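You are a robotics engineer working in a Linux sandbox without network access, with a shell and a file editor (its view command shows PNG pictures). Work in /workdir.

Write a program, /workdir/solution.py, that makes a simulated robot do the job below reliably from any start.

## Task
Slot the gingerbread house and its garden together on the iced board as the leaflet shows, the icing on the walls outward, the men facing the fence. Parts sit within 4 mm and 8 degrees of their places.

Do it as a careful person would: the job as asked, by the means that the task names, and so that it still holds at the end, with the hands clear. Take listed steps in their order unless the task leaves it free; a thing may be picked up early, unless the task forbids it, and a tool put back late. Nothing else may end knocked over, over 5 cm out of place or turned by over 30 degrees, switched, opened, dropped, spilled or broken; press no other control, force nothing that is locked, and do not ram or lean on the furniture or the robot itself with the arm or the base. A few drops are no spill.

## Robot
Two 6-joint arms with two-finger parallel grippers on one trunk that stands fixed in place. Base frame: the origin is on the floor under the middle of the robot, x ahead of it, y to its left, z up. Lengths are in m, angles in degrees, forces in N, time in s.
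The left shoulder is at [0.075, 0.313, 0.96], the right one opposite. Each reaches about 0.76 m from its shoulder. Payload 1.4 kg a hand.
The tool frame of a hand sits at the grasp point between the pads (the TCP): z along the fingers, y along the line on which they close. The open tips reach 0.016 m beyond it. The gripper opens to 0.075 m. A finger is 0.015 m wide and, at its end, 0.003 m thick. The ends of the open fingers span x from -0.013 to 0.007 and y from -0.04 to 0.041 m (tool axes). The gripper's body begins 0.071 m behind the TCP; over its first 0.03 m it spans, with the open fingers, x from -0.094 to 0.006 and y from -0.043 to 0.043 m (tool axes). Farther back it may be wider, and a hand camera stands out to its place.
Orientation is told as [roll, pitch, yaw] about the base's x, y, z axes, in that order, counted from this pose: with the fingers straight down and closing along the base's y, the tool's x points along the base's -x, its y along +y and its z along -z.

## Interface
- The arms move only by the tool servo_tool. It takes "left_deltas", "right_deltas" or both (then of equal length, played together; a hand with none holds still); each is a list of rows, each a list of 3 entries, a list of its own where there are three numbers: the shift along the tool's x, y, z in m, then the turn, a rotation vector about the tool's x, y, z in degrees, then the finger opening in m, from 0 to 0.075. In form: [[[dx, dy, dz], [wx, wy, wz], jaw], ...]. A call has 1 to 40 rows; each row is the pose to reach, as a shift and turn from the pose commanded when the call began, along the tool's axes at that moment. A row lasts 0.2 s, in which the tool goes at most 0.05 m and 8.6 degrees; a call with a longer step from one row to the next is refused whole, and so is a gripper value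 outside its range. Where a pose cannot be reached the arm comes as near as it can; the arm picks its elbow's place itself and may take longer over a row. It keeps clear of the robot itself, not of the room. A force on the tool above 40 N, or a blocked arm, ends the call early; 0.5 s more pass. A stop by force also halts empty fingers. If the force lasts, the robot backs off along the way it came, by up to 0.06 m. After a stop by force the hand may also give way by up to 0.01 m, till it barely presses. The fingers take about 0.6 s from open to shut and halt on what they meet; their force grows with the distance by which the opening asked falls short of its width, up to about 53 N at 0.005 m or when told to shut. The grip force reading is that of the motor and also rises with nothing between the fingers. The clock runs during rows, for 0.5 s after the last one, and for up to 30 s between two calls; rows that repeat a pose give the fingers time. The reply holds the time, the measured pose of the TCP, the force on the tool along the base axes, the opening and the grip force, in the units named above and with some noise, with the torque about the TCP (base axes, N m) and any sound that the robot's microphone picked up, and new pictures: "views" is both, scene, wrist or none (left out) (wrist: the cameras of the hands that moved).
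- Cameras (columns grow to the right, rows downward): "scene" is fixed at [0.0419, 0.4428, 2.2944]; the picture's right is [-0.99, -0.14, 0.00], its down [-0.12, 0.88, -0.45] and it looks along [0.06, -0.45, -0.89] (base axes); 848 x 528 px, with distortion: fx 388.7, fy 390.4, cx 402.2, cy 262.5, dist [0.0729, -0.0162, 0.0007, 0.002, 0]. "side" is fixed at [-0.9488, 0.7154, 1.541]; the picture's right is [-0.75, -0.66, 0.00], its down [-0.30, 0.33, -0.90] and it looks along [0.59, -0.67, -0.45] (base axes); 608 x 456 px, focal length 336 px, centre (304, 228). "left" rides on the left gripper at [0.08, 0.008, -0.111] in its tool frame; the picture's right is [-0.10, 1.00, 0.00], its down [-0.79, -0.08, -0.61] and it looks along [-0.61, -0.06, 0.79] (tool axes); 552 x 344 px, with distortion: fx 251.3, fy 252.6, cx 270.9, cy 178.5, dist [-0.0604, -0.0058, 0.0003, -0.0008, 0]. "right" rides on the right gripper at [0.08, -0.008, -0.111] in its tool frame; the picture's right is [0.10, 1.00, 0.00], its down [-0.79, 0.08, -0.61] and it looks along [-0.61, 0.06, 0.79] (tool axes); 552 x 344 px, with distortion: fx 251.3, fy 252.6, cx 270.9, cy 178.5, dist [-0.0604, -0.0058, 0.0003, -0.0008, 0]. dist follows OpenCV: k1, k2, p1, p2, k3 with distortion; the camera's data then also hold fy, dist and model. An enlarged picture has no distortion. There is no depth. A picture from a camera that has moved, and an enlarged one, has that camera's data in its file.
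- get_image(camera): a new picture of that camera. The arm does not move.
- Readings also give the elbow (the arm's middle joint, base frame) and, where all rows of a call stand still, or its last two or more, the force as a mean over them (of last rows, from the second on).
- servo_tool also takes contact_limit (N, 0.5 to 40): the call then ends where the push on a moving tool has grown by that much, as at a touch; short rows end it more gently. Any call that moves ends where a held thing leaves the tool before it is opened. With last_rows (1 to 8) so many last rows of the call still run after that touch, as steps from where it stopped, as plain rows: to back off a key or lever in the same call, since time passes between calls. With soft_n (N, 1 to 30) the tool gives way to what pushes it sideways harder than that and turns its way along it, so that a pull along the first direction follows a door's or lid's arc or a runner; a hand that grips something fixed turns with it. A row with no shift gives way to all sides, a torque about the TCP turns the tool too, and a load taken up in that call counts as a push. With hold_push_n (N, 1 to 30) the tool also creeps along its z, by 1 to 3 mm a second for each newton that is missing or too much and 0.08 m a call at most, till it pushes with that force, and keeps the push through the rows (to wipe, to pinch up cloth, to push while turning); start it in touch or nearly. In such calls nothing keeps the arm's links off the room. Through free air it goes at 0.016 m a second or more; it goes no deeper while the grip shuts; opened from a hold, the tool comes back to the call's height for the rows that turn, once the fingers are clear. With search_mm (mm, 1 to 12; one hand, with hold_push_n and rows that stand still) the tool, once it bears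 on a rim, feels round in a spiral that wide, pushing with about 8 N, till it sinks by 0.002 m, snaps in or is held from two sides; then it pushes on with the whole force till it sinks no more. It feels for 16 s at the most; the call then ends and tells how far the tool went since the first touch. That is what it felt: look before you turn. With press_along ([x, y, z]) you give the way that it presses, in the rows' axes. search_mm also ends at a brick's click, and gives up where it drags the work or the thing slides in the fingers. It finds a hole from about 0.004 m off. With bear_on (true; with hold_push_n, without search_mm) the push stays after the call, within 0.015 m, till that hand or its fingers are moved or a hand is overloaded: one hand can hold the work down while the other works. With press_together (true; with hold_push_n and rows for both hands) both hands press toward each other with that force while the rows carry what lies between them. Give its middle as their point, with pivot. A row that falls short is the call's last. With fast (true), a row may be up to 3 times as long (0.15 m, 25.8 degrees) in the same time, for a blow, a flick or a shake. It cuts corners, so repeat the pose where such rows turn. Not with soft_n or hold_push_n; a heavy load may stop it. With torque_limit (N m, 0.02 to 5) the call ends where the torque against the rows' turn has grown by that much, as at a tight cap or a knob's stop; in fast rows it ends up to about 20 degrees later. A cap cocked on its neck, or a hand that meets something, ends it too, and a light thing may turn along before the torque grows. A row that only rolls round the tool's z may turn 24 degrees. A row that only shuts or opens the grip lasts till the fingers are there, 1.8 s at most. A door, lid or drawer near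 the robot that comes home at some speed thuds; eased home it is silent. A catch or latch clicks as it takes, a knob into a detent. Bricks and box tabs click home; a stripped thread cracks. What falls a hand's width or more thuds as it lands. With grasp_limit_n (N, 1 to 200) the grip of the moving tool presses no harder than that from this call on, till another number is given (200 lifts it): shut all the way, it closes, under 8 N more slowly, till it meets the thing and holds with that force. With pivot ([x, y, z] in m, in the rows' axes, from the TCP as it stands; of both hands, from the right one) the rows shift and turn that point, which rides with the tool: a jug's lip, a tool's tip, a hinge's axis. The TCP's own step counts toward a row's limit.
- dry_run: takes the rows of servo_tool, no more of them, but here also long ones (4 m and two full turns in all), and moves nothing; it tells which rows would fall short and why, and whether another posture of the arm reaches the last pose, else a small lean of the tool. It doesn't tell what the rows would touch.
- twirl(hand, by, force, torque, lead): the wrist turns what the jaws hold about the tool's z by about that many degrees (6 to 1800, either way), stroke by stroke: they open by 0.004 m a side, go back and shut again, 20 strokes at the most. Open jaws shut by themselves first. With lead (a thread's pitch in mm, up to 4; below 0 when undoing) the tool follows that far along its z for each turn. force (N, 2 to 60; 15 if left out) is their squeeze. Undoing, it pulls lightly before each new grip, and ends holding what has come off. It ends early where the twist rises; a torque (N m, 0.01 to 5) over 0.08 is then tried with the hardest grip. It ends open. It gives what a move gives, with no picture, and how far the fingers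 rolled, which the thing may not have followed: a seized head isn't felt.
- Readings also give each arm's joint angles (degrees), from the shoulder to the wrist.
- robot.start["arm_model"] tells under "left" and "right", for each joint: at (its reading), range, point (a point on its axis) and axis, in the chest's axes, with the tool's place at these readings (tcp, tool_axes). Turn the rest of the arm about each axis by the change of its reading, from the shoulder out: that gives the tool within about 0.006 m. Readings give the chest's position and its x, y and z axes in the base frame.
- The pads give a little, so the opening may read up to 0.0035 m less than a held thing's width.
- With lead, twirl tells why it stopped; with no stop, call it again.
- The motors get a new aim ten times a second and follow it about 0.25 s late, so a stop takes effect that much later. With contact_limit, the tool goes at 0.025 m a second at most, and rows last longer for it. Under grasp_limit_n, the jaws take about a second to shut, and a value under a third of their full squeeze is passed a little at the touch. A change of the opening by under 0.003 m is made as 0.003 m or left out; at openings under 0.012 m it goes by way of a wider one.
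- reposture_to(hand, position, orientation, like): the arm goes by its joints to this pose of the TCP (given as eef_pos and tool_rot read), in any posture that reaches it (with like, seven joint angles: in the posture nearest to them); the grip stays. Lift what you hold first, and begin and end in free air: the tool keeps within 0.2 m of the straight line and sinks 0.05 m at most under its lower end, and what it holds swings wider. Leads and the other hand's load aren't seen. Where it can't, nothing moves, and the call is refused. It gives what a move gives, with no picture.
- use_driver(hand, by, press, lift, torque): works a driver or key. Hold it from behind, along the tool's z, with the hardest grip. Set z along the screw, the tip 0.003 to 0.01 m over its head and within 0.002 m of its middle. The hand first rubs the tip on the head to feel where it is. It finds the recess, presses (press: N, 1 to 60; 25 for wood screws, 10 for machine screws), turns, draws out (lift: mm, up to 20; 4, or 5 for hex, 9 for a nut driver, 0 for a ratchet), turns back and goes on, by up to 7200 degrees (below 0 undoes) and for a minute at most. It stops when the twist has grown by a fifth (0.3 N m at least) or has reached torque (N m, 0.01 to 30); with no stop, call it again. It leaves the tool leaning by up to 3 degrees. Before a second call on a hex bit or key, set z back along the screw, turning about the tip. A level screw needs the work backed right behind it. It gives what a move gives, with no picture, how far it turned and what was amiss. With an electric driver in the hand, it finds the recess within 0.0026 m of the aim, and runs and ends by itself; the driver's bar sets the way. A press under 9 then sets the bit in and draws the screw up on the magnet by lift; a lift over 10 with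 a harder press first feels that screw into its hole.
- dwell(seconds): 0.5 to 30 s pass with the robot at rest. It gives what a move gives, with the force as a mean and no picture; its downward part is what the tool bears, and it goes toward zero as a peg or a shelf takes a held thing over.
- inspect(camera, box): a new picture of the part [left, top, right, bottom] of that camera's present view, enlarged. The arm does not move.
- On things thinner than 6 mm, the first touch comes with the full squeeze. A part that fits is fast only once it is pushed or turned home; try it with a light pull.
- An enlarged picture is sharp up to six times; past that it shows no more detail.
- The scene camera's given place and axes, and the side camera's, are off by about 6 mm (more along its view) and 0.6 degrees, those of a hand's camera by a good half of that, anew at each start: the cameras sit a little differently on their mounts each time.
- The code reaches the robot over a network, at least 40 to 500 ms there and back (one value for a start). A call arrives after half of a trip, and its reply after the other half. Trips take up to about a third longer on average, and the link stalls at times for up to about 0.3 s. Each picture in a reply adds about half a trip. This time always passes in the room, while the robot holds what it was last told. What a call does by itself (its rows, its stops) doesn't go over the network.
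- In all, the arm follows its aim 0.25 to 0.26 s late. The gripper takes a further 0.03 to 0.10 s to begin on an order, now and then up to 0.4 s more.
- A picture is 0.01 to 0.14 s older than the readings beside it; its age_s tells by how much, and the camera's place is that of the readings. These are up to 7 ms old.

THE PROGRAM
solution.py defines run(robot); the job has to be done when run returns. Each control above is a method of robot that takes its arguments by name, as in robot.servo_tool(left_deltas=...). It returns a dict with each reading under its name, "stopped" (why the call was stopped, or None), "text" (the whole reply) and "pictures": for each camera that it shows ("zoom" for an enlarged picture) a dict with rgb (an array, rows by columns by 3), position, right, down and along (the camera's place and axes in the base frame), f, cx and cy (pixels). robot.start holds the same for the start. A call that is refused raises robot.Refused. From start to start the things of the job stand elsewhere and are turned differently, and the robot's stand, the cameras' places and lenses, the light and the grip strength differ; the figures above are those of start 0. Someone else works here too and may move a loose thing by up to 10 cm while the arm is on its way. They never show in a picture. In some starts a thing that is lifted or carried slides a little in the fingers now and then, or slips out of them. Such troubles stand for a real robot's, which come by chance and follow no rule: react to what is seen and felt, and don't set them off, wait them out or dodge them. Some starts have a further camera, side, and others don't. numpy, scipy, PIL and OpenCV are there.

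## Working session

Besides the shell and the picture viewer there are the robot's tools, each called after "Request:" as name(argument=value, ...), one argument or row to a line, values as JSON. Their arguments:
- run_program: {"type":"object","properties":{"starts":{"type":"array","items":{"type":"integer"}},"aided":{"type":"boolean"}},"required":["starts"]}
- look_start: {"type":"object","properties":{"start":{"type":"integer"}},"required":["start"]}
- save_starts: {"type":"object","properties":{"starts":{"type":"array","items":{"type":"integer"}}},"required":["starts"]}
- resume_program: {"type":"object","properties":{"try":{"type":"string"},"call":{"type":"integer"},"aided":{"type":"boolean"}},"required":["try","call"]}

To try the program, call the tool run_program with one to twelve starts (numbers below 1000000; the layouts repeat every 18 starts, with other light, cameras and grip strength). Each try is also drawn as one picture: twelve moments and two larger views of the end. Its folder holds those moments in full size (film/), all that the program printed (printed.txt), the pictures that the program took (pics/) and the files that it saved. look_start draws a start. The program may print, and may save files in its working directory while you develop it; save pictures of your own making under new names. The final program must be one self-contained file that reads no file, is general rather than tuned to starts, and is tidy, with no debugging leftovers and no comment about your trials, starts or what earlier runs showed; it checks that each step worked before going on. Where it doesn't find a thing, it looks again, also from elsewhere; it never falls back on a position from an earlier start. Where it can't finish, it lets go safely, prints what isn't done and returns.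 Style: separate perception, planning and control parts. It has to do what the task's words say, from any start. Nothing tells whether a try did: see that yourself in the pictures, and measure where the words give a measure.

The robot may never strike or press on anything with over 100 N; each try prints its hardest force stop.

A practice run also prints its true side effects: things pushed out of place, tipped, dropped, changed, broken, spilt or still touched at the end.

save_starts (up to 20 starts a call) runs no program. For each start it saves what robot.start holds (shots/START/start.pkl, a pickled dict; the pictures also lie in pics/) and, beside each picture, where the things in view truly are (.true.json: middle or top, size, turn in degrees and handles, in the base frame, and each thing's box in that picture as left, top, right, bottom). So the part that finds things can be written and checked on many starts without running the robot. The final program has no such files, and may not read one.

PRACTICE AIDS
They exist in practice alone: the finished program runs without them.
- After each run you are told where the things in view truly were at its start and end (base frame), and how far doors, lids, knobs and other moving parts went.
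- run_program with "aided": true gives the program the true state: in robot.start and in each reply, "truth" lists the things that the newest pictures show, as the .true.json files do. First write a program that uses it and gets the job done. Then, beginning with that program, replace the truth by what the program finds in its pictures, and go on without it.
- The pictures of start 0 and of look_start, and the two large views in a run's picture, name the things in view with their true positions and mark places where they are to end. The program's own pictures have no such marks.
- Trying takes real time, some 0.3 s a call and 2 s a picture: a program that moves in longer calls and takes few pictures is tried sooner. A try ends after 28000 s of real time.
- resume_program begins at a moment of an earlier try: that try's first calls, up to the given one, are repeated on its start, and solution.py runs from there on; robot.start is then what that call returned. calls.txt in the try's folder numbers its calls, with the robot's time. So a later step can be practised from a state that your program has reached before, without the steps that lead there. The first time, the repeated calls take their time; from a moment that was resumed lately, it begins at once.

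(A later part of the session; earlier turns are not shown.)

```bash
cd /workdir && cat exp/off.py; echo -----; cat /tmp/t1.py; echo -----; cat exp/sim.py; echo ----; cat exp/snap.py; echo; cat exp/trace.py
```

```text
"offline perception harness: replays stored pictures with the world state at that moment"
import sys,os,time; sys.path.insert(0,'/workdir')
exec(open('/workdir/lib.py').read()); exec(open('/workdir/exp/snap.py').read())
class Fake:
    Refused=Exception
    def __init__(s,run): s.run=run; s.start=pickle.load(open('/workdir/shots/0/start.pkl','rb')); s.next={}
    def get_image(s,camera): return dict(pictures={camera:loadpic(s.next[camera])})
    def inspect(s,camera,box):
        d=loadpic(s.next[camera]); l,t,r,b=box; k=552/(r-l); f=d['f']*k; cx=(d['cx']-l)*k; cy=(d['cy']-t)*k
        K=np.array([[d['f'],0,d['cx']-.5],[0,d.get('fy',d['f']),d['cy']-.5],[0,0,1]]); K2=np.array([[f,0,cx-.5],[0,f,cy-.5],[0,0,1]])
        m=cv2.initUndistortRectifyMap(K,np.array(d['dist']),None,K2,(552,int((b-t)*k)),cv2.CV_32FC1)
        return dict(pictures=dict(zoom=dict(rgb=cv2.remap(d['rgb'],*m,cv2.INTER_CUBIC),f=f,cx=cx,cy=cy)))
def snaps(run):
    out=[]
    with open(run+'/snaps.pkl','rb') as f:
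        while True:
            try: out.append(pickle.load(f))
            except EOFError: break
    files=sorted((f[:-4] for f in glob.glob(run+'/pics/*.png') if '/000_' not in f),key=lambda f:int(os.path.basename(f).split('_')[0]))
    for s,f in zip([s for s in out if s['tag']=='pic'],files): s['file']=f
    return out
def mmdeg(s): return '[%s]' % ' '.join('%.1f' % v for v in np.r_[s[:3] / MM, s[3:] / DEG])
def setup(run,sn):
    R=Fake(run); B=Builder(R); snap_put(B,sn['s']); R.next[sn.get('cam')]=sn.get('file')
    return B,B.arms.get(sn.get('cam'))
def main_slab(B,arm):
    pic=B.eyes.latest[arm]; c=arm.camera.world; p=c[:3,3]+c[:3,2]*(B.world.table-c[2,3])/min(c[2,2],-.3)
    if arm.load is None: return min(B.world.slabs,key=lambda s:np.linalg.norm(apply(s.world,s.shape.box.mean(0))-(p+arm.tool.world[:3,3])/2))
    return min(B.world.slabs,key=lambda s:np.linalg.norm(apply(s.world,s.shape.box.mean(0))-arm.tool.world[:3,3]))
def view(B,arm,k=2,pic=None,bodies=None):
    pic=pic or B.eyes.latest[arm]; sc=B.world.scene(); cs=[Contour(pic,b,sc) for b in bodies or sc]
    for c in cs: c.match(3)
    return draw(pic,cs,k)
def crop(im,pic,pts,k=2,size=(400,400),pad=15):
    px=pic.project(pts); c=(px.min(0)+px.max(0))/2*k; r=(np.ptp(px,axis=0).max()/2+pad)*k
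    return cv2.resize(cv2.getRectSubPix(np.ascontiguousarray(im),(int(2*r),int(2*r)),(float(c[0]),float(c[1]))),size,interpolation=cv2.INTER_CUBIC)
-----
exec(open('/workdir/exp/off.py').read())
run='/workdir/runs/036_start326'
S=snaps(run)
for sn in S:
    B,arm=setup(run,sn); W=B.world; st=W.parts[7]
    if W.holder(st) and sn['tag']=='pic': last=sn; break
a=W.holder(st); P=B.planner; rack=W.racks['right']
print(sn.get('file'),mmdeg(to_step(inverse(a.held))))
places=st.home@st.kind.turns
for lee in (0,1,2): print(lee,P.choose_goal(a,st,inverse(a.held),rack.world@places,lee))
g=P.choose_goal(a,st,inverse(a.held),rack.world@places,2)
T=rack.world@places[g[1]]@inverse(a.held)
for op in (0.012,0.021):
  pts=apply(T,gripper_points(op))
  for b in [*W.scene(),W.cradle]:
    if b not in (st,*P.hands):
        d=b.shape.distance(apply(inverse(b.world),pts)).min()
        if d<0.012: print(op,b.name,round(d*1e3,1))
for s in (-10,-20,-30,-40):
    pl=placed(0,s)@places
    print(s,[P.choose_goal(a,st,inverse(a.held),rack.world@pl,lee) for lee in (0,1)])
t=time.time()
try: print(mmdeg(to_step(P.choose_layover(a,rack.world@places))))
except Setback as e: print(e)
print(time.time()-t)
try: print(mmdeg(to_step(P.choose_layover(a,W.goals(st)))))
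except Setback as e: print(e)
-----
"offline planning harness: perfect perception, exact motion"
import sys,os; sys.path.insert(0,'/workdir'); os.chdir('/workdir')
from lib import *
import time
np.set_printoptions(precision=1,suppress=True,linewidth=200)
def layout(n):
    T={}
    for f in glob.glob(f'shots/{n}/pics/*.true.json'):
        d=json.load(open(f)); d=d if isinstance(d,list) else d.get('things',d)
        for t in d: T[(t['name'],tuple(t['centre']))]=t
    return lambda nm:[t for (k,_),t in sorted(T.items(),key=lambda kv:-kv[0][1][1]) if k==nm]
V=int(os.environ.get('V',0)); S={}
def note(k,v,f=min): S['cur'][k]=f(S['cur'].get(k,v),v)
def follow(self,path,free=False):
    P=S['B'].planner; pts=P.hand_points(self); T=tool_pose(self.side,np.array(path))
    skip=[self.tool,self.load]+([] if S['travel'] else S['B'].world.slabs+[p for p in S['B'].world.parts if p is S.get('part') or self.load is not None])
    r=P.room(apply(T,pts),skip).min()*1e3
    if S['travel']: note('room',r)
    note('marg',joint_margin(np.array(path)-self.offsets).min()); S['rows']+=len(path)+3
    self.motors=path[-1]-self.offsets; self.opening=self.jaw if self.jaw else self.opening; self.reckon(); return np.zeros(6)
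Arm.follow=follow
def set_jaw(self,o,s=0): self.jaw=min(o,WIDE_OPEN); self.opening=self.jaw
Arm.set_jaw=set_jaw
def shut(self,w,s=0): self.jaw=0; self.opening=w
Arm.shut=shut
_line=Arm.line
def line(self,*g,**k):
    r=_line(self,*g,**k); note('miss',np.linalg.norm(gap(g[-1],self.tool.world)[:3])*1e3,max); return r
Arm.line=line
def work_home(self): self.arm.line(self.tool(0)); return True
Seating.work_home=work_home
_move=Builder.move
def move(self,arm,j):
    arm.back_out(); S['travel']=True
    try: _move(self,arm,j)
    finally: S['travel']=False
Builder.move=move
for nm in('locate','align','track','refit_held','confirm'): setattr(Eyes,nm,lambda *a,**k:True)
Eyes.picture=lambda s,arm:s.latest[arm]
Arm.rest=Eyes.examine=Eyes.refit_seated=Eyes.refit_loose=lambda *a,**k:True
_g=Builder.grasp
def grasp(self,part,r,*a):
    S['part']=part
    if r:
        k=part.kind; c=S['cur']; c['score']=r.score; c['lean']=np.arccos(min(1,-r.pose[:3,2]@r.pinch.way))/DEG; c['open']=r.opening/MM
        if r.arm.name!=part.hand or r.pinch is not k.pinch: c.setdefault('h',[]).append(r.arm.name[0]+':'+pname(k,r.pinch))
    return _g(self,part,r,*a)
Builder.grasp=grasp
def pname(k,p): return 'std' if p is k.pinch else ('edge%d' if p.dip else 'face%d')%k.pinches.index(p)
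_cm=Planner.choose_meeting
def cm(self,g,goals):
    t0=time.process_time(); T,r=_cm(self,g,goals); t=r.arm
    S['cur'].setdefault('h',[]).append('>%s:%s m%.0f/%.0f e%.0f %.0fs'%(t.name[0],pname(g.load.kind,r.pinch),g.margin(g.solve(T@inverse(g.held))),t.margin(t.solve(T@r.pose)),1e3*self._between_hands(inverse(g.held),g.pinch,r.pose,r.pinch),time.process_time()-t0)); return T,r
Planner.choose_meeting=cm
_wd=Planner.widest
_lg=Builder.let_go
def lg(self,st):
    _lg(self,st); S['cur']['rel']=st.arm.jaw/MM
Builder.let_go=lg
_ch=Planner.choose_handle
def ch(self,slab,st):
    r=_ch(self,slab,st); S['cur'].setdefault('h',[]).append('%s(%.0f,%.0f)t%.0f %d/%d'%(r[1].name[0],*r[2][:2,3]*1e3,np.arcsin(r[2][2,0])/DEG,r[5],len(st))); return r
Planner.choose_handle=ch
_cs=Planner.choose_slant
def cs(self,st,att):
    r=_cs(self,st,att); S['cur']['slants']=len({id(_cs(self,st,k)) for k in range(8)}); T=st.slanted(r,st.part.kind.entry)
    S['cur']['smarg']=st.arm.margin(st.arm.solve(T)); S['cur']['sroom']=self.room(apply(T,self.hand_points(st.arm)),[st.part,st.slab,*self.hands,*st.part.rests_on]).min()*1e3; return r
Planner.choose_slant=cs
_w=Builder.watch
def watch(self,arm,later):
    w=_w(self,arm,later); part=arm.load
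    if w is None: S['cur']['NOWATCH']=1; return w
    eye=w.camera.world[:3,3]; pts=apply(part.world,part.shape.sparse); lens=self.eyes.latest[w]
    S['cur']['face']=abs(unit(pts.mean(0)-eye)@arm.tool.world[:3,1])*100
    sc=[b for b in self.world.scene() if b is not part and b is not w.tool]
    S['cur']['vis']=(lens.shows(lens.project(pts))&~hidden(eye,pts,sc)).mean()*100
    return w
Builder.watch=watch
_rt=Planner.route
def rt(self,arm,goal):
    try: return _rt(self,arm,goal)
    except Setback:
        import traceback; print('ROUTE',arm.name,arm.joints/DEG,goal/DEG,[f.name for f in traceback.extract_stack()[-6:-2]]); raise
Planner.route=rt
def sfind(self,part):
    if part.local is not None and getattr(part,'laid',0):
        c=part.middle; part.parent=None; part.local=pose(*c[:2],self.world.floor(c),1.)@part.kind.resting[min(1,len(part.kind.resting)-1)]; part.hang_on(self.world.support(c)); part.laid=0
    part.found=True
Builder.find=sfind
_pd=Builder.put_down
def pd(self,arm):
    p=arm.load; _pd(self,arm); p.laid=1; S['cur'].setdefault('h',[]).append('PUT %s %s'%(p.name,p.middle[:2]/MM))
Builder.put_down=pd
_p=Builder.persist
def persist(self,what,step,tries):
    old=S['cur']; S['cur']=c={}; t=time.process_time(); r=_p(self,what,step,S.get('tries',1)); S['cur']=old
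    bad=not r or c.get('room',9)<3 or c.get('marg',9)<2.9 or c.get('miss',0)>2 or 'NOWATCH' in c or c.get('vis',99)<40 or c.get('score',9)<3 or c.get('smarg',9)<3 or c.get('sroom',9)<1
    if c and(V or bad or 'h' in c): print('  %-13s'%what,'' if r else 'FAILED',' '.join('%s %s'%(k,v if k=='h' else '%.0f'%v) for k,v in c.items()),'%.0fs'%(time.process_time()-t))
    if not r:
        for p in self.world.parts:
            if p.name==what: p.parent,p.local,p.seat=self.world.board,p.goal,p.goal; p.found=p.checked=True; [setattr(a,'load',None) for a in self.arms.values()]
    return True
Builder.persist=persist
STICKS={2:(.213,-.066,50),3:(.27,-.05,100),5:(.28,-.05,80),7:(.29,-.05,120),8:(.37,0,90),16:(.28,.05,70),17:(.34,-.05,100)}
def setup(n,seed):
    class R: start=pickle.load(open(f'shots/{n}/start.pkl','rb'))
    B=S['B']=Builder(R()); W=B.world; g=layout(n); rnd=np.random.default_rng(seed*100+n); S.update(cur={},travel=False,rows=0)
    def survey():
        for arm in B.arms.values():
            arm.offsets=rnd.normal(0,2.5*DEG,6)*(seed>0); arm.reckon(); p=B.eyes.latest[arm]=Picture(R.start['pictures'][arm.name],arm.camera); p.block(arm.tool,0.075)
        for slab,nm in zip(W.slabs,('iced cake board','door gable','window gable')):
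            t=g(nm)[0]; slab.local=pose(*t['centre'][:2],W.table+slab.height,t['yaw']*DEG)
            for b in W.group(slab): b.found=True
        for p,t in zip(W.parts[5:7],g('gingerbread roof')):
            p.local=pose(*t['centre'][:2],t['centre'][2]-.0115,t['yaw']*DEG,t['tilt']*DEG); p.found=True; p.hang_on(W.support(p.world[:3,3]))
        p=W.parts[7]; p.found=True
        if n in STICKS: p.local=pose(*STICKS[n][:2],W.table+.006,STICKS[n][2]*DEG)
        else: p.parent=W.racks['right']; p.local=placed(-111.5,-179,8,126) if n==13 else p.home if n not in(4,6,12) else placed(-60,-87,6,10)
        W.note_extent()
    B.survey=survey; B.first_look=lambda:None; return B
if __name__=='__main__':
    seed=int(sys.argv[2]) if len(sys.argv)>2 else 0
    for n in (range(18) if sys.argv[1]=='all' else map(int,sys.argv[1].split(','))):
        print('layout',n,flush=True); B=setup(n,seed); B.build(); B.tidy_up()
----
# ---------- development snapshots ----------
def snap_objects(B):
    W = B.world; A = list(B.arms.values())
    return [W, W.estimator, *W.slabs, *W.parts, *A, *(x for a in A for x in (a.tool, a.camera, a.hold))]
SNAP_KEYS = 'front back unseen state covariance local parent found checked lost_at seat lay_at offsets residual play lag motors command jaw squeeze load way_out opening hand'.split()
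def snap_take(B):
    O = snap_objects(B); ids = {id(o): i for i, o in enumerate(O)}
    enc = lambda v: ('ref', ids[id(v)]) if id(v) in ids else ('arr', v.tolist()) if isinstance(v, np.ndarray) else ('val', v if v is None or isinstance(v, (str, bool)) else float(v))
    return dict(o=[{k: enc(v) for k, v in vars(o).items() if k in SNAP_KEYS} for o in O], bal=[b.tolist() for b in B.eyes.balance.values()])
def snap_put(B, s):
    O = snap_objects(B)
    for o, d in zip(O, s['o']):
        for k, (t, v) in d.items(): k == 'fitted' or setattr(o, k, O[v] if t == 'ref' else np.array(v) if t == 'arr' else v)
    for a, b in zip(B.arms.values(), s['bal']): B.eyes.balance[a] = np.array(b)



# ---------- development tracing (not part of the final file) ----------
import time, traceback, pickle, os
np.set_printoptions(precision=1, suppress=True, linewidth=200)
LOG = open('log.txt', 'w', buffering=1); DEV = dict(t=0, n=0, B=None, goal=None, calls=0, depth=0)
_print = print
def log(*a): _print('%5.0f' % DEV['t'], ' ' * DEV['depth'], *a, file=LOG)
def mmdeg(s): return '[%s]' % ' '.join('%.1f' % v for v in np.r_[s[:3] / MM, s[3:] / DEG])
def overlay(pic, contours, name, k=2):
    im = cv2.resize(np.clip(pic.rgb, 0, 255).astype('u1'), None, fx=k, fy=k, interpolation=cv2.INTER_CUBIC)
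    for c in contours:
        if c.picture is pic and len(c.points):
            for p, m, s, cr in zip(c.pixels(), c.misfit(), c.strength, c.crease):
                col = ((0, 200, 255) if cr else (0, 255, 0)) if s > 0.1 and abs(m) < 1.3 else (255, 0, 255)
                cv2.circle(im, (int((p[0] * k - .5) * 16), int((p[1] * k - .5) * 16)), 16, col, -1, cv2.LINE_AA, 4)
    cv2.imwrite('o_%s.jpg' % name, im[:, :, ::-1], [1, 85])
def traced(cls, name, after=None, before=None):
    f = getattr(cls, name)
    def g(self, *a, **k):
        names = ' '.join(x.name for x in a if hasattr(x, 'name'))
        if before: log('>', name, names); before(self, *a)
        t = time.process_time(); DEV['depth'] += 1
        try: r = f(self, *a, **k)
        finally: DEV['depth'] -= 1
        if after:
            s = after(self, r, *a)
            if s is not None: log(name, names, s, '(%.1fs)' % (time.process_time() - t) if time.process_time() - t > .6 else '')
        return r
    setattr(cls, name, g)
_fit_init = Fit.__init__
def fit_init(self, pictures, *a, **k): _fit_init(self, pictures, *a, **k); DEV['fit'] = self; self.pictures = pictures; self.pic_list = pictures
Fit.__init__ = fit_init
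_enl = Eyes.enlarged
def enlarged(self, arm, points): DEV['zoom'] = _enl(self, arm, points); return DEV['zoom']
Eyes.enlarged = enlarged
def shot(arm, tag, extra=()):
    DEV['n'] += 1; B = DEV['B']; scene = B.world.scene(); z = DEV.get('zoom')
    for pic, end in ((B.eyes.latest[arm], ''), (z, '_z')):
        if pic is None or pic.camera is not arm.camera: continue
        cs = [Contour(pic, b, scene) for b in scene if b.shape is not GRIPPER]
        for c in cs: c.match(3)
        overlay(pic, cs, '%03d_%s%s' % (DEV['n'], tag, end))
        if end: DEV['zoom'] = None
    return '#%d' % DEV['n']
def err(arm):
    if arm.load is None or DEV['goal'] is None: return None
    return mmdeg(gap(DEV['slab'].world @ DEV['goal'], arm.load.world))
def slabs(s): return '%.3f %.3f %.1f' % (*s.world[:2, 3], yaw_of(s.world) / DEG)
_read = Arm.read
import re
def read(self, reply):
    if reply is not DEV.get('reply') and 'text' in reply:
        odd = [l for l in reply['text'].splitlines() if not re.match(r'(time_s|left_|right_|chest|picture|(left|right) joints allow|$)', l)]
        if odd and DEV['B']: log('TEXT', odd)
    _read(self, reply); DEV['t'] = reply['time_s']; DEV['calls'] += 1; DEV['reply'] = reply
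Arm.read = read
traced(Eyes, '_fit_slab', lambda s, r, *a: DEV.setdefault('q', []).append('%.2f' % r.score))
traced(Eyes, '_fit_lying', lambda s, r, *a: DEV.setdefault('q', []).append('%.2f' % r[0]))
_best = best_of
def best_of(fits):
    f = _best(fits); DEV['best'] = f.score if f else 0; return f
def quals(): return ','.join(DEV.pop('q', []))
traced(Eyes, 'track', lambda s, r, arm, slab: '%s %s %s res %s' % (r, quals(), slabs(slab), mmdeg(to_step(arm.residual))) + ('' if r else shot(arm, 'track')))
traced(Eyes, 'find', lambda s, r, arm, slab, *a: '%s %s %s %s %s' % (r, quals(), slabs(slab), arm.offsets / DEG, shot(arm, 'find')))
traced(Eyes, 'find_loose', lambda s, r, arm, part, *a: '%s %s %s z%.3f %s' % (r, quals(), slabs(part), part.world[2, 3], shot(arm, 'loose')))
traced(Eyes, 'refit_loose', lambda s, r, arm, part, *a: '%s %s mid %s yaw %.0f up %s %s' % (r, quals(), part.middle / MM, yaw_of(part.world) / DEG, part.world[2, :3] * 100, shot(arm, 'refit')))
traced(Eyes, '_turned_round', lambda s, r, *a: '%s' % r)
traced(Eyes, 'refit_held', lambda s, r, arm, part: '%.2f res %s %s' % (DEV['best'], mmdeg(to_step(arm.residual)), shot(arm, 'held')))
traced(Eyes, 'refit_seated', lambda s, r, arm, part: '%s %.2f %s %s' % (r, DEV['fit'].score, mmdeg(gap(part.seat, part.local)), '' if r else shot(arm, 'refit')))
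traced(Eyes, 'examine', lambda s, r, arm, part: '%.2f %s %s %s' % (r, mmdeg(np.r_[part.misplacement()]), 'sits' if part.sits() else 'OFF', shot(arm, 'exam')))
traced(Eyes, 'align', lambda s, r, arm, w, part, *a: '%s %.2f hold %s %s %s %s' % (r, DEV['fit'].quality(part) if part in DEV['fit'].tallies else -1, mmdeg(to_step(arm.hold.local)), ' '.join(mmdeg(gap(p.seat, p.local)) for p in part.rests_on if p.fitted), shot(arm, 'align'), shot(w, 'watch') if w else ''))
traced(Seating, 'set_straight', lambda s, r, *a: mmdeg(gap(s.tool(s.height()), s.arm.tool.world)))
traced(Builder, 'advance', lambda s, r, p: 'checked' if p.checked else 'open', lambda s, *a: None)
traced(Builder, 'straighten', lambda s, r, *a: 'done', lambda s, p: DEV.update(goal=p.seat, slab=p.parent))
traced(Seating, 'sweep', lambda s, r, *a: s.offset() / MM, lambda s, *a: None)
traced(Seating, 'lies_home', lambda s, r: '%s %s' % (r, err(s.arm)))
traced(Seating, 'enter', lambda s, r: '%s corner %s aim %s' % (s.height() < 0.01, s.offset() / MM, s.aim[:2] / MM))
traced(Arm, 'push', lambda s, r, *a: err(s))
traced(Arm, 'line', lambda s, r, *a: err(s))
traced(Arm, 'shut', lambda s, r, *a: '%.1f' % (s.opening / MM))
traced(Arm, 'set_jaw', lambda s, r, *a: '%.1f' % (s.opening / MM))
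def pname(k, p): return 'std' if p is k.pinch else ('edge%d' if p.dip else 'face%d') % k.pinches.index(p)
def gname(part, r): return r and '%s %s score %.1f lean %.0f open %.0f' % (r.arm.name, pname(part.kind, r.pinch), r.score, np.arccos(min(1, -r.pose[:3, 2] @ r.pinch.way)) / DEG, r.opening / MM)
traced(Builder, 'grasp', None, lambda s, part, r, *a: log('  grip', gname(part, r), a))
traced(Planner, 'choose_meeting', lambda s, r, g, *a: gname(g.load, r[1]))
traced(Builder, 'hand_over', lambda s, r, *a: 'done', lambda s, *a: None)
traced(Builder, 'review', lambda s, r: [p.name for p in s.world.pending()], lambda s: None)
traced(Builder, 'find', lambda s, r, *a: 'done', lambda s, *a: None)
traced(Planner, 'choose_view', lambda s, r, *a: '')
traced(Seating, 'work_home', lambda s, r: r, lambda s: None)
traced(Builder, 'bring_over', lambda s, r, st: DEV.update(goal=st.goal, slab=st.slab))
traced(Builder, 'let_go', lambda s, r, *a: DEV.update(goal=None))
traced(Builder, 'recover', lambda s, r: DEV.update(goal=None))
traced(Builder, 'carry', lambda s, r, *a: 'done', lambda s, *a: None)
traced(Builder, 'slide', lambda s, r, slab, way: slabs(slab), lambda s, slab, way: log('  from', slabs(slab), 'to', way[-1][:2, 3] * 1e3))
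traced(Planner, 'choose_handle', lambda s, r, *a: '%s %s lean %.0f n %d' % (r.arm.name, r.pose[:3, 3] * 1e3, np.arcsin(r.pose[2, 0]) / DEG, r.count))
def print(*a): _print(*a); log('PRINT', *a)
SN = open('snaps.pkl', 'wb')
class Counted:
    def __init__(s, r): s.r, s.n, s.start, s.Refused = r, 0, r.start, r.Refused
    def __getattr__(s, name):
        def f(**k):
            s.n += 1; r = getattr(s.r, name)(**k)
            if name in ('get_image', 'inspect'): DEV['pic'] = s.n; snap('pic', call=s.n, cam=k['camera'], zoom=name == 'inspect')
            return r
        return f
def snap(tag, **k): pickle.dump(dict(tag=tag, t=DEV['t'], n=DEV['n'], at=DEV['B'].eyes.robot.n, s=snap_take(DEV['B']), **k), SN); SN.flush()
traced(Builder, 'grasp', None, lambda s, part, *a: snap('pick', part=part.name))
def run(robot):
    robot = Counted(robot); B = DEV['B'] = Builder(robot); t0 = time.time()
    try: main(B)
    except Exception: log(traceback.format_exc()); print(traceback.format_exc().splitlines()[-1])
    print('t %.0f calls %d real %.0f cpu %.0f' % (DEV['t'], DEV['calls'], time.time() - t0, time.process_time()), 'fitted:', ''.join('0?1'[int(p.fitted) + int(p.fitted and p not in B.world.pending())] for p in B.world.parts))
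def main(B):
    undone = B.build(); B.tidy_up(); print('undone', [p.name for p in undone])
JL = []
_follow = Arm.follow
def follow(self, path, free=False):
    m0 = self.motors.copy(); j0 = self.joints.copy(); _follow(self, path, free)
    JL.append(dict(t=DEV['t'], h=self.name, m0=m0, m=self.motors.copy(), c=self.command.copy(), free=free, want=path[-1] - j0, miss=self.joints - path[-1], n=len(path), load=self.load is not None, lag=self.friction.extra.copy()))
    if len(JL) % 20 == 0: pickle.dump(JL, open('joints.pkl', 'wb'))
Arm.follow = follow
traced(Seating, 'allow_for_slide', lambda s, r: '%s %s' % (r, mmdeg(to_step(s.arm.hold.local))))
```

```bash
cd /workdir && sed -n 95,372p src/c_perception.py
```

```text
            for body in bodies for prism in body.shape.prisms for level in np.arange(prism.low, prism.high, 3.4 * MM))
        return rest

    def kept(self, frame, hands):
        """The picture for use after the hands have moved on: its camera stays where it is now in a frame."""
        still = copy.copy(self)
        still.camera, still.left_out = Body("camera", None, self.camera.world), hands
        still.camera.hang_on(frame)
        return still

    def sample(self, image, pixels):
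        """Values of an image of this picture's size at a two-dimensional array of pixels."""
        return cv2.remap(image, (pixels - 0.5).astype(np.float32), None, cv2.INTER_LINEAR,
                         borderMode=cv2.BORDER_REPLICATE)

    def share(self, colour, blur=0.0):
        """A map of where a colour is; candy is where red and white are close together."""
        if (colour, blur) not in self._shares:
            if blur:
                image = cv2.GaussianBlur(self.share(colour), (0, 0), blur)
            elif colour == CANDY:
                red, white = (self.share(each, self.focal[0] / 90) for each in (STRIPE, WHITE))
                image = np.minimum(5 * red, 2.5 * white).clip(max=1)
            else:
                image = colour_share(self.rgb, colour).astype(np.float32)
            self._shares[colour, blur] = image
        return self._shares[colour, blur]


class Contour:
    """The points of a body's edges that a picture should show, and the picture's edges found beside them.

    Distances in the picture count in `grain`s: a pixel, or half a millimetre on the body where that is more.
    """

    def __init__(self, picture, body, scene, spacing=4.0):
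        self.picture, self.body = picture, body
        shape = body.shape
        to_camera = inverse(picture.camera.world) @ body.world
        eye = inverse(to_camera)[:3, 3]
        self.grain = max(1.0, 0.5 * MM * picture.focal[0] / max(np.linalg.norm(eye - shape.middle), 0.05))
        view = unit(eye - shape.points)
        facing = np.c_[dot(view, shape.first), dot(view, shape.second)]
        slab = np.isin(shape.colours, (WHITE, WOOD))
        outline = (facing[:, 0] > 0) != (facing[:, 1] > 0)
        crease = (facing > 0.12).all(1) & (dot(shape.first, shape.second) < 0.8) & (shape.colours != CANDY)
        wanted = np.where(slab, (shape.first[:, 2] > 0.9) & (outline | shape.in_hole), outline | crease)

        local = apply(to_camera, shape.points)
        pixels = picture.pixels(local)
        tangent = (picture.pixels(local + shape.along @ to_camera[:3, :3].T * 1e-4) - pixels) / 1e-4
        scale = np.linalg.norm(tangent, axis=1) / self.grain
        off_corner = np.where(shape.pitch < 2 * shape.to_corner, 1.5, 0.5)
        wanted &= picture.shows(pixels) & (shape.to_corner * scale > off_corner)
        walked = np.cumsum(shape.pitch * scale * wanted / np.where(slab & ~shape.in_hole, 2, 1)) // spacing
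        index = np.flatnonzero(wanted & (np.diff(walked, prepend=-1) > 0))

        outward = unit(shape.first[index] + shape.second[index])
        lifted = apply(body.world, shape.points[index] + outward * 0.3 * MM)
        index = index[~picture.hides(lifted, scene)]

        self.points, self.colours = shape.points[index], shape.colours[index]
        self.slab, self.crease = slab[index], (crease & ~slab)[index]
        self.normals = unit(tangent[index][:, ::-1] * [1, -1])
        outward = np.where(self.slab[:, None], shape.second[index], shape.first[index] + shape.second[index])
        beside = picture.pixels(local[index] + outward @ to_camera[:3, :3].T * 1e-4) - pixels[index]
        self.normals *= np.where(dot(beside, self.normals) < 0, -1, 1)[:, None]
        self.found = pixels[index]
        self.strength = np.zeros(len(index))
        self.plain = np.zeros(len(index), bool)

    def pixels(self):
        return self.picture.project(apply(self.body.world, self.points))

    def misfit(self):
        """Grains by which each found edge lies outside its point."""
        return dot(self.found - self.pixels(), self.normals) / self.grain

    def match(self, reach):
        """Look along each point's normal, up to `reach` grains, for the edge that looks like it."""
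        if not len(self.points):
            return
        picture, pixels, reach = self.picture, self.pixels(), round(reach * self.grain)
        offsets = np.arange(-reach - 3, reach + 3.1, 0.5)
        line = pixels[:, None] + self.normals[:, None] * offsets[:, None]
        side = self.normals[:, None, ::-1] * [1, -1]
        profile = sum(picture.sample(picture.rgb, line + side * k) for k in (-1, 0, 1)) / 3
        change = (profile[:, 4:-8] + profile[:, 5:-7] - profile[:, 7:-5] - profile[:, 8:-4]) / 2
        inner, outer = profile[:, 2:-10], profile[:, 10:-2]
        offsets = offsets[6:-6]
        size = np.where(self.slab[:, None], np.maximum(change.mean(2), 0), np.linalg.norm(change, axis=2) / 1.7)
        likeness = np.zeros_like(size)
        for colour in np.unique(self.colours):
            rows = self.colours == colour
            inside, outside = colour_share(inner[rows], colour), colour_share(outer[rows], colour)
            likeness[rows] = np.where(self.slab[rows, None], 0.4 + 0.6 * inside,
                                      np.where(self.crease[rows, None], 0.6 * inside * outside,
                                               inside * (1 - 0.6 * outside)))
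            self.plain[rows] = np.minimum(inside, outside).min(1) > 0.5
        level = np.maximum(inner, outer).mean(2) + 25
        score = likeness * np.tanh(size / level / 0.2) * np.exp(-0.5 * (offsets / reach) ** 2)
        peak = np.zeros(size.shape, bool)
        peak[:, 1:-1] = (size[:, 1:-1] > size[:, :-2]) & (size[:, 1:-1] >= size[:, 2:]) & (size[:, 1:-1] > 3)
        score = np.where(peak & picture.shows(line[:, 6:-6], 1), score, 0)
        rows, best = np.arange(len(score)), np.clip(score.argmax(1), 1, len(offsets) - 2)
        before, at, after = (size[rows, best + k] for k in (-1, 0, 1))
        fine = np.clip(0.5 * (before - after) / np.minimum(before - 2 * at + after, -1e-6), -0.5, 0.5)
        self.found = pixels + self.normals * (offsets[best] + 0.5 * fine)[:, None]
        self.strength = rising(score[rows, best], 0.04, 0.4)

    def tally(self):
        """How many points of the outline lie on an edge of the right look, and how many should. A miss counts
        for less where the body's own colour lies on both sides; loose candy without stripes does not count."""
        hits = ((self.strength > 0.1) & (np.abs(self.misfit()) < 1.3))[~self.crease]
        wanted = np.where(self.plain[~self.crease] & ~hits, 0.4, 1).sum()
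        if hits.any() and self.colours[0] == CANDY and self.body.seat is None:
            inside = self.pixels() - 2 * self.grain * self.normals
            hits = hits * rising(self.picture.sample(self.picture.share(STRIPE), inside[None]).mean(), 0.04, 0.15)
        return np.array([hits.sum(), wanted])


def hidden(eye, points, scene):
    """Whether some body of the scene lies between the eye and each point."""
    covered = np.zeros(len(points), bool)
    for body in scene if len(points) else ():
        back = inverse(body.world)
        local_eye, local = apply(back, eye), apply(back, points)
        for prism in body.shape.prisms:
            covered |= prism.hides(local_eye, local)
    return covered


def set_poses(poses):
    for node, local in poses.items():
        node.local = local


class Fit:
    """The poses of frames, each within its spread, at which the edges of bodies lie on the edges in pictures.

    `free` maps each frame that may move to its six standard deviations, in its own axes. The frames are expected
    where they are, and the fit begins there, unless `expected` and `start` give other poses. They stay unmoved.
    """

    def __init__(self, pictures, bodies, free, scene, start=(), expected=(), reaches=(8, 5, 3, 2)):
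        self.free, before = list(free), {node: node.local for node in free}
        self.expected = before | dict(expected)
        self.stiffness = np.concatenate([np.maximum(free[node], 1e-7) ** -2.0 for node in self.free])
        set_poses(dict(start))
        for number, reach in enumerate(reaches):
            if number % 2 == 0:
                self.contours = [Contour(picture, body, scene) for picture in pictures for body in bodies]
            for contour in self.contours:
                contour.match(reach)
            for _ in range(3):
                self._step(reach / 4)
        self.tallies = {body: sum(each.tally() for each in self.contours if each.body is body) for body in bodies}
        self.poses, self.score = {node: node.local for node in free}, self.quality()
        set_poses(before)

    def adopt(self, *nodes):
        set_poses({node: self.poses[node] for node in nodes or self.free})

    def quality(self, *bodies):
        """The share of the outline of these bodies, or of all, that lies on edges; less if little of it shows."""
        hits, points = sum(self.tallies[body] for body in bodies or self.tallies)
        return hits / (points + 5)

    def _step(self, tolerance):
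        strain = np.concatenate([gap(self.expected[node], node.local) for node in self.free])
        matrix, vector = np.diag(self.stiffness), -self.stiffness * strain
        for contour in self.contours:
            if len(contour.points):
                misfit, slopes = contour.misfit(), self._slopes(contour)
                weights = contour.strength / (1 + (misfit / tolerance) ** 2) ** 2 / (2 * tolerance) ** 2
                matrix += slopes.T @ (slopes * weights[:, None])
                vector += slopes.T @ (weights * misfit)
        self.covariance = np.linalg.inv(matrix)
        for node, step in zip(self.free, (self.covariance @ vector).reshape(-1, 6)):
            node.local = node.local @ from_step(step)

    def _slopes(self, contour):
        """Grains that each point moves along its normal for a unit step of each free frame."""
        camera = contour.picture.camera
        points = apply(contour.body.world, contour.points)
        local = apply(inverse(camera.world), points)
        pull = contour.normals * contour.picture.focal / local[:, 2:] / contour.grain
        pull = np.c_[pull, -dot(pull, local[:, :2]) / local[:, 2]] @ camera.world[:3, :3].T
        slopes = np.zeros((len(points), 6 * len(self.free)))
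        for k, node in enumerate(self.free):
            sign = int(contour.body.hangs_on(node)) - int(camera.hangs_on(node))
            if sign:
                T = node.world
                slopes[:, 6 * k:6 * k + 6] = sign * np.c_[pull @ T[:3, :3],
                                                          np.cross(points - T[:3, 3], pull) @ T[:3, :3]]
        return slopes


def best_of(fits):
    return max(fits, key=lambda fit: fit.score, default=None)


def steps_to_poses(steps):
    T = np.zeros((len(steps), 4, 4))
    T[:, :3, :3], T[:, :3, 3], T[:, 3, 3] = Rotation.from_rotvec(steps[:, 3:]).as_matrix(), steps[:, :3], 1
    return T


class Search:
    """Rough places of a frame that carries bodies, found by trying many poses on blurred colour maps."""

    def __init__(self, picture, root, bodies, scene, count=160):
        self.picture, self.root = picture, root
        eye, rows = picture.eye, []
        for body in bodies:
            shape, T = body.shape, body.world
            view = unit(apply(inverse(T), eye) - shape.points)
            slab = np.isin(shape.colours, (WHITE, WOOD))
            outline = (dot(view, shape.first) > 0) != (dot(view, shape.second) > 0)
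            index = np.flatnonzero(np.where(slab, shape.first[:, 2] > 0.9, outline))[::3]
            across = unit(np.cross(shape.along[index], view[index]))
            across *= np.sign(dot(across, shape.first[index] + shape.second[index]))[:, None]
            outward = np.where(slab[index, None], shape.second[index], across) @ T[:3, :3].T
            points = apply(T, shape.points[index])
            free = ~picture.hides(points + outward * 0.5 * MM, scene)
            rows.append(np.c_[points, outward, shape.colours[index]][free])
        rows = np.vstack(rows)
        rows = rows[np.linspace(0, len(rows) - 1, min(count, len(rows))).astype(int)]
        back = inverse(root.world)
        self.points, self.outward = apply(back, rows[:, :3]), rows[:, 3:6] @ back[:3, :3].T
        self.colours = rows[:, 6].astype(int)
        self.metres_per_pixel = np.linalg.norm(rows[:, :3] - eye, axis=1).mean() / picture.focal[0] if len(rows) else 1

    def score(self, to_camera, size):
        """For each pose of the root in the camera's frame, the mean step in colour across the outline."""
        picture, total = self.picture, 0
        blur = round(size / self.metres_per_pixel * 1.4) / 2
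        to_camera = to_camera.astype(np.float32)
        for colour in np.unique(self.colours):
            rows = self.colours == colour
            pair = np.vstack([self.points[rows] + k * size * self.outward[rows] for k in (-1, 1)]).astype(np.float32)
            pixels = picture.pixels(pair @ to_camera[:, :3, :3].transpose(0, 2, 1) + to_camera[:, None, :3, 3])
            inside, outside = np.split(picture.sample(picture.share(colour, blur), pixels), 2, axis=1)
            total = total + ((inside - outside) * np.logical_and(*np.split(picture.shows(pixels), 2, axis=1))).sum(1)
        return total / max(len(self.points), 1)

    def scan(self, reach, turns, size, keep):
        """The best few distinct (score, pose) of the root within `reach` of where it is, turned about z by `turns`."""
        offsets = np.arange(-reach, reach + 1e-6, size)
        x, y = (grid.ravel() for grid in np.meshgrid(offsets, offsets))
        steps = [np.c_[x, y, np.zeros((len(x), 3)), np.full(len(x), turn)] for turn in turns]
        seen = inverse(self.picture.camera.world) @ self.root.world
        scores = np.concatenate([self.score(seen @ steps_to_poses(step), size) for step in steps])
        steps, best = np.vstack(steps), []
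        while len(best) < keep and scores.max() > 0:
            step = steps[scores.argmax()]
            best.append((scores.max(), self.root.local @ from_step(step)))
            off = steps - step
            scores[(np.hypot(off[:, 0], off[:, 1]) < 3.1 * size) & (np.abs(wrap(off[:, 5])) < 25 * DEG)] = 0
        return best

    def refine(self, free, sizes):
        """Poses of the frames in `free`, each within its spread, with the best score nearby. Sizes are in mm."""
        nodes, scale = list(free), np.concatenate(list(free.values()))
        camera, random = self.picture.camera, np.random.default_rng(0)
        mean, cloud = np.zeros(len(scale)), np.eye(len(scale))
        for size in np.repeat(sizes, 3) * MM:
            trials = np.vstack([mean, mean + random.standard_normal((300, len(cloud))) @ cloud])
            root, eye = self.root.world, camera.world
            for node, steps in zip(nodes, np.split(trials * scale, len(nodes), axis=1)):
                change = node.world @ steps_to_poses(steps) @ inverse(node.world)
                root = change @ root if self.root.hangs_on(node) else root
                eye = change @ eye if camera.hangs_on(node) else eye
            scores = self.score(np.linalg.inv(eye) @ root, size) - 0.002 * dot(trials, trials)
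            elite = trials[np.argsort(-scores)[:25]]
            cloud = (elite - (0.6 * elite.mean(0) + 0.4 * mean)) * 1.1 / np.sqrt(len(elite))
            mean = elite.mean(0)
        return {node: node.local @ from_step(step) for node, step in zip(nodes, np.split(mean * scale, len(nodes)))}
```

```bash
cd /workdir && grep -n -E 'stick|PRINT' runs/036_start340/log.txt | cut -c1-200 | head -40; cat runs/035_start340/printed.txt | head -30; grep -n -E 'get_image|inspect' runs/035_start340/calls.txt | head -40 | cut -c1-120
```

```text
28:   99  > find ridge stick
31:  104    refit_loose right ridge stick True 0.85,0.86,0.82,0.81,0.14,0.93,0.94,0.95 mid [273.7 -65.9 748.8] yaw 109 up [  0.  -0. 100.] #11 
32:  104   find_loose right ridge stick True  0.274 -0.066 109.3 z0.749 #12 (2.5s)
35:  111   refit_loose right ridge stick True 0.91 mid [271.6 -57.5 760.4] yaw 112 up [-12.5   0.4  99.2] #13 
36:  111  find ridge stick done (4.1s)
39:  111   > carry ridge stick right rack
40:  111    > grasp ridge stick
41:  111     > grasp ridge stick
44:  118      refit_loose right ridge stick True 0.91 mid [269.  -54.6 749. ] yaw 111 up [  0.   0. 100.] #14 
45:  122   PRINT ridge stick: the fingers have met something
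46:  123   > carry ridge stick right rack
47:  123    > find ridge stick
50:  128      refit_loose right ridge stick True 0.87,0.88,0.82,0.74,0.23,0.94,0.92,0.87 mid [268.6 -53.7 748.7] yaw 112 up [  0.   0. 100.] #15 (0.6s)
51:  128     find_loose right ridge stick True  0.269 -0.054 111.6 z0.749 #16 (2.6s)
54:  137     refit_loose right ridge stick True 0.87 mid [269.  -54.9 756.6] yaw 112 up [-14.8  -6.7  98.7] #17 
55:  137    find ridge stick done (4.1s)
56:  137    > grasp ridge stick
57:  137     > grasp ridge stick
60:  143      refit_loose right ridge stick True 0.89 mid [268.7 -55.8 760.2] yaw 111 up [-18.9  -5.4  98. ] #18 
66:  166     align right left ridge stick board True 0.89 hold [-1.7 -0.0 1.9 -0.0 -0.9 0.1]  #19 #20 
68:  175     align right ridge stick right rack True 0.70 hold [-1.7 -0.0 1.9 -0.1 -0.9 0.1]  #21  
78:  185   carry ridge stick right rack done (7.5s)
427:  776  > advance ridge stick
428:  776   > carry ridge stick board
429:  776    > grasp ridge stick
430:  776     > grasp ridge stick
433:  784      refit_loose right ridge stick True 0.99 mid [ 304.9 -182.8  763.5] yaw 1 up [ -0.  -0. 100.] #70 
440:  804     align right left ridge stick board True 0.80 hold [-0.2 0.2 1.1 -0.1 0.1 0.2] [1.1 0.9 -0.4 0.1 -0.4 0.0] [0.7 -0.0 0.9 -0.2 -0.3 -0.0] #72 #73 (2.7s)
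452:  819   carry ridge stick board done (4.1s)
456:  819   examine left ridge stick 0.82 [1.1 0.0 -0.3 -0.0 0.4 -0.4] sits #76 
457:  819  advance ridge stick checked (5.4s)
755: 1356   examine left ridge stick 0.90 [-0.5 0.7 0.6 0.0 -0.0 -0.1] sits #120 
792: 1415  PRINT undone []
793: 1415  PRINT t 1415 calls 607 real 1865 cpu 181 fitted: 1111111111111111
ridge stick: the fingers shut to 0 mm instead of 12
ridge stick: the fingers shut to 0 mm instead of 12
ridge stick: the fingers shut to 0 mm instead of 12
ridge stick: the fingers shut to 0 mm instead of 12
ridge stick: the fingers shut to 0 mm instead of 12
ridge stick: the fingers shut to 0 mm instead of 12
Not done: ridge stick, short tree, tall tree, left man, right man, left fence, right fence, left post, right post
5:5 12.1 s get_image
7:7 17.7 s get_image
10:10 29.7 s get_image
12:12 34.0 s get_image
15:15 41.3 s get_image
16:16 63.1 s inspect
17:17 63.6 s inspect
18:18 64.0 s inspect
21:21 68.7 s get_image
22:22 73.3 s inspect
24:24 76.2 s get_image
25:25 76.6 s inspect
27:27 80.8 s get_image
28:28 83.2 s inspect
29:29 83.5 s inspect
30:30 83.8 s inspect
32:32 88.2 s get_image
33:33 88.4 s inspect
35:35 93.7 s get_image
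36:36 95.7 s inspect
49:49 116.2 s get_image
50:50 116.4 s get_image
51:51 116.6 s inspect
54:54 124.2 s get_image
65:65 139.6 s get_image
81:81 159.8 s get_image
84:84 168.4 s get_image
109:109 201.6 s get_image
111:111 205.5 s get_image
124:124 227.7 s get_image
125:125 227.9 s get_image
126:126 228.1 s inspect
129:129 235.8 s get_image
137:137 252.8 s get_image
138:138 253.0 s get_image
139:139 253.2 s inspect
148:148 266.0 s get_image
149:149 266.3 s inspect
152:152 275.2 s get_image
165:165 297.8 s get_image
```

```bash
cd /workdir && for r in runs/03[3456]_start*; do n=${r##*start}; echo "$(basename $r) L$((n%18)): $(grep -v -E '^(t [0-9]|undone|All parts)' $r/printed.txt | sort | uniq -c | sed -e 's/^ *//' | tr '\n' ';' | cut -c1-260)"; done
```

```text
033_start108 L0: 1 board: the fingers have met something;1 door gable: it does not go all the way in;1 left fence: it does not go all the way in;1 left wall: it does not go in;1 right fence: it does not go all the way in;
033_start109 L1: 
033_start114 L6: 1 door gable: it does not go all the way in;1 right man: the fingers have met something;1 short tree: it does not go all the way in;1 window gable: it does not go all the way in;
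033_start116 L8: 1 board: the fingers have met something;
033_start117 L9: 14 short tree: no grip reaches it;
033_start118 L10: 
033_start120 L12: 1 board: the fingers have met something;1 door gable: it does not go all the way in;
033_start121 L13: 1 door gable: it does not go all the way in;2 door: no grip reaches it;1 left rack: the fingers have met something;1 left rack: the fingers shut to 0 mm instead of 7;1 left wall: it does not go in;
033_start123 L15: 3 door gable: it does not go all the way in;
033_start14 L14: 1 board: the fingers have met something;1 door gable: the fingers have met something;1 door gable: the left arm stopped (stopped in row 7 (left hand): the held thing left the tool; the commanded pose is now the measured one);1 left wall: it does not go all the
033_start2 L2: 1 left roof: it is not in its place;11 left roof: it is nowhere to be seen;1 ridge stick: it is not where it was;1 ridge stick: the left arm stopped (it fell short);2 ridge stick: there is no place to take a new grip on it;1 right wall: it does not go in;
033_start4 L4: 1 door gable: the left arm stopped (stopped in row 8 (left hand): the held thing left the tool; the commanded pose is now the measured one);1 right fence: it does not go all the way in;1 right fence: it is not in its place;1 right roof: it does not go in;1 tal
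034_start200 L2: 4 ridge stick: it does not go in;
034_start201 L3: 
034_start202 L4: 
034_start203 L5: 1 left wall: it is not down in its place;1 left wall: no hand holds it the right way;
034_start204 L6: 
034_start205 L7: 1 door gable: it does not go all the way in;
034_start206 L8: 
034_start209 L11: 1 door: the fingers have met something;1 short tree: it does not go in;
034_start211 L13: 
034_start212 L14: 
034_start214 L16: 
034_start215 L17: 
035_start306 L0: 1 board: the fingers have met something;1 right rack: the fingers have met something;1 right rack: the fingers shut to 0 mm instead of 7;
035_start307 L1: 
035_start315 L9: 2 left roof: the left arm stopped (stopped in row 8 (left hand): the held thing left the tool; the commanded pose is now the measured one);1 right roof: it does not go all the way in;
035_start316 L10: 1 door gable: it does not go in;1 left fence: it does not go all the way in;1 right roof: the right arm stopped (stopped in row 12 (right hand): the held thing left the tool; the commanded pose is now the measured one);4 short tree: the fingers have met someth
035_start318 L12: 1 door gable: the left arm stopped (stopped in row 8 (left hand): the held thing left the tool; the commanded pose is now the measured one);1 left wall: no grip reaches it;1 right wall: it does not go in;9 tall tree: it does not go in;
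035_start321 L15: 
035_start326 L2: 1 Not done: ridge stick, short tree, tall tree, left man, right man, left fence, right fence, left post, right post;4 ridge stick: it does not go in;1 ridge stick: it is nowhere to be seen;6 ridge stick: no grip reaches it;
035_start328 L4: 
035_start330 L6: 1 right rack: the fingers have met something;1 right rack: the fingers shut to 0 mm instead of 7;
035_start335 L11: 2 right wall: it does not go in;
035_start337 L13: 1 left rack: the fingers have met something;1 left rack: the fingers shut to 0 mm instead of 7;
035_start340 L16: 1 Not done: ridge stick, short tree, tall tree, left man, right man, left fence, right fence, left post, right post;6 ridge stick: the fingers shut to 0 mm instead of 12;
036_start316 L10: 1 right man: it does not go in;
036_start318 L12: 1 right roof: the right arm stopped (stopped in row 8 (right hand): the held thing left the tool; the commanded pose is now the measured one);
036_start326 L2: 4 ridge stick: it does not go in;
036_start340 L16: 1 ridge stick: the fingers have met something;
```

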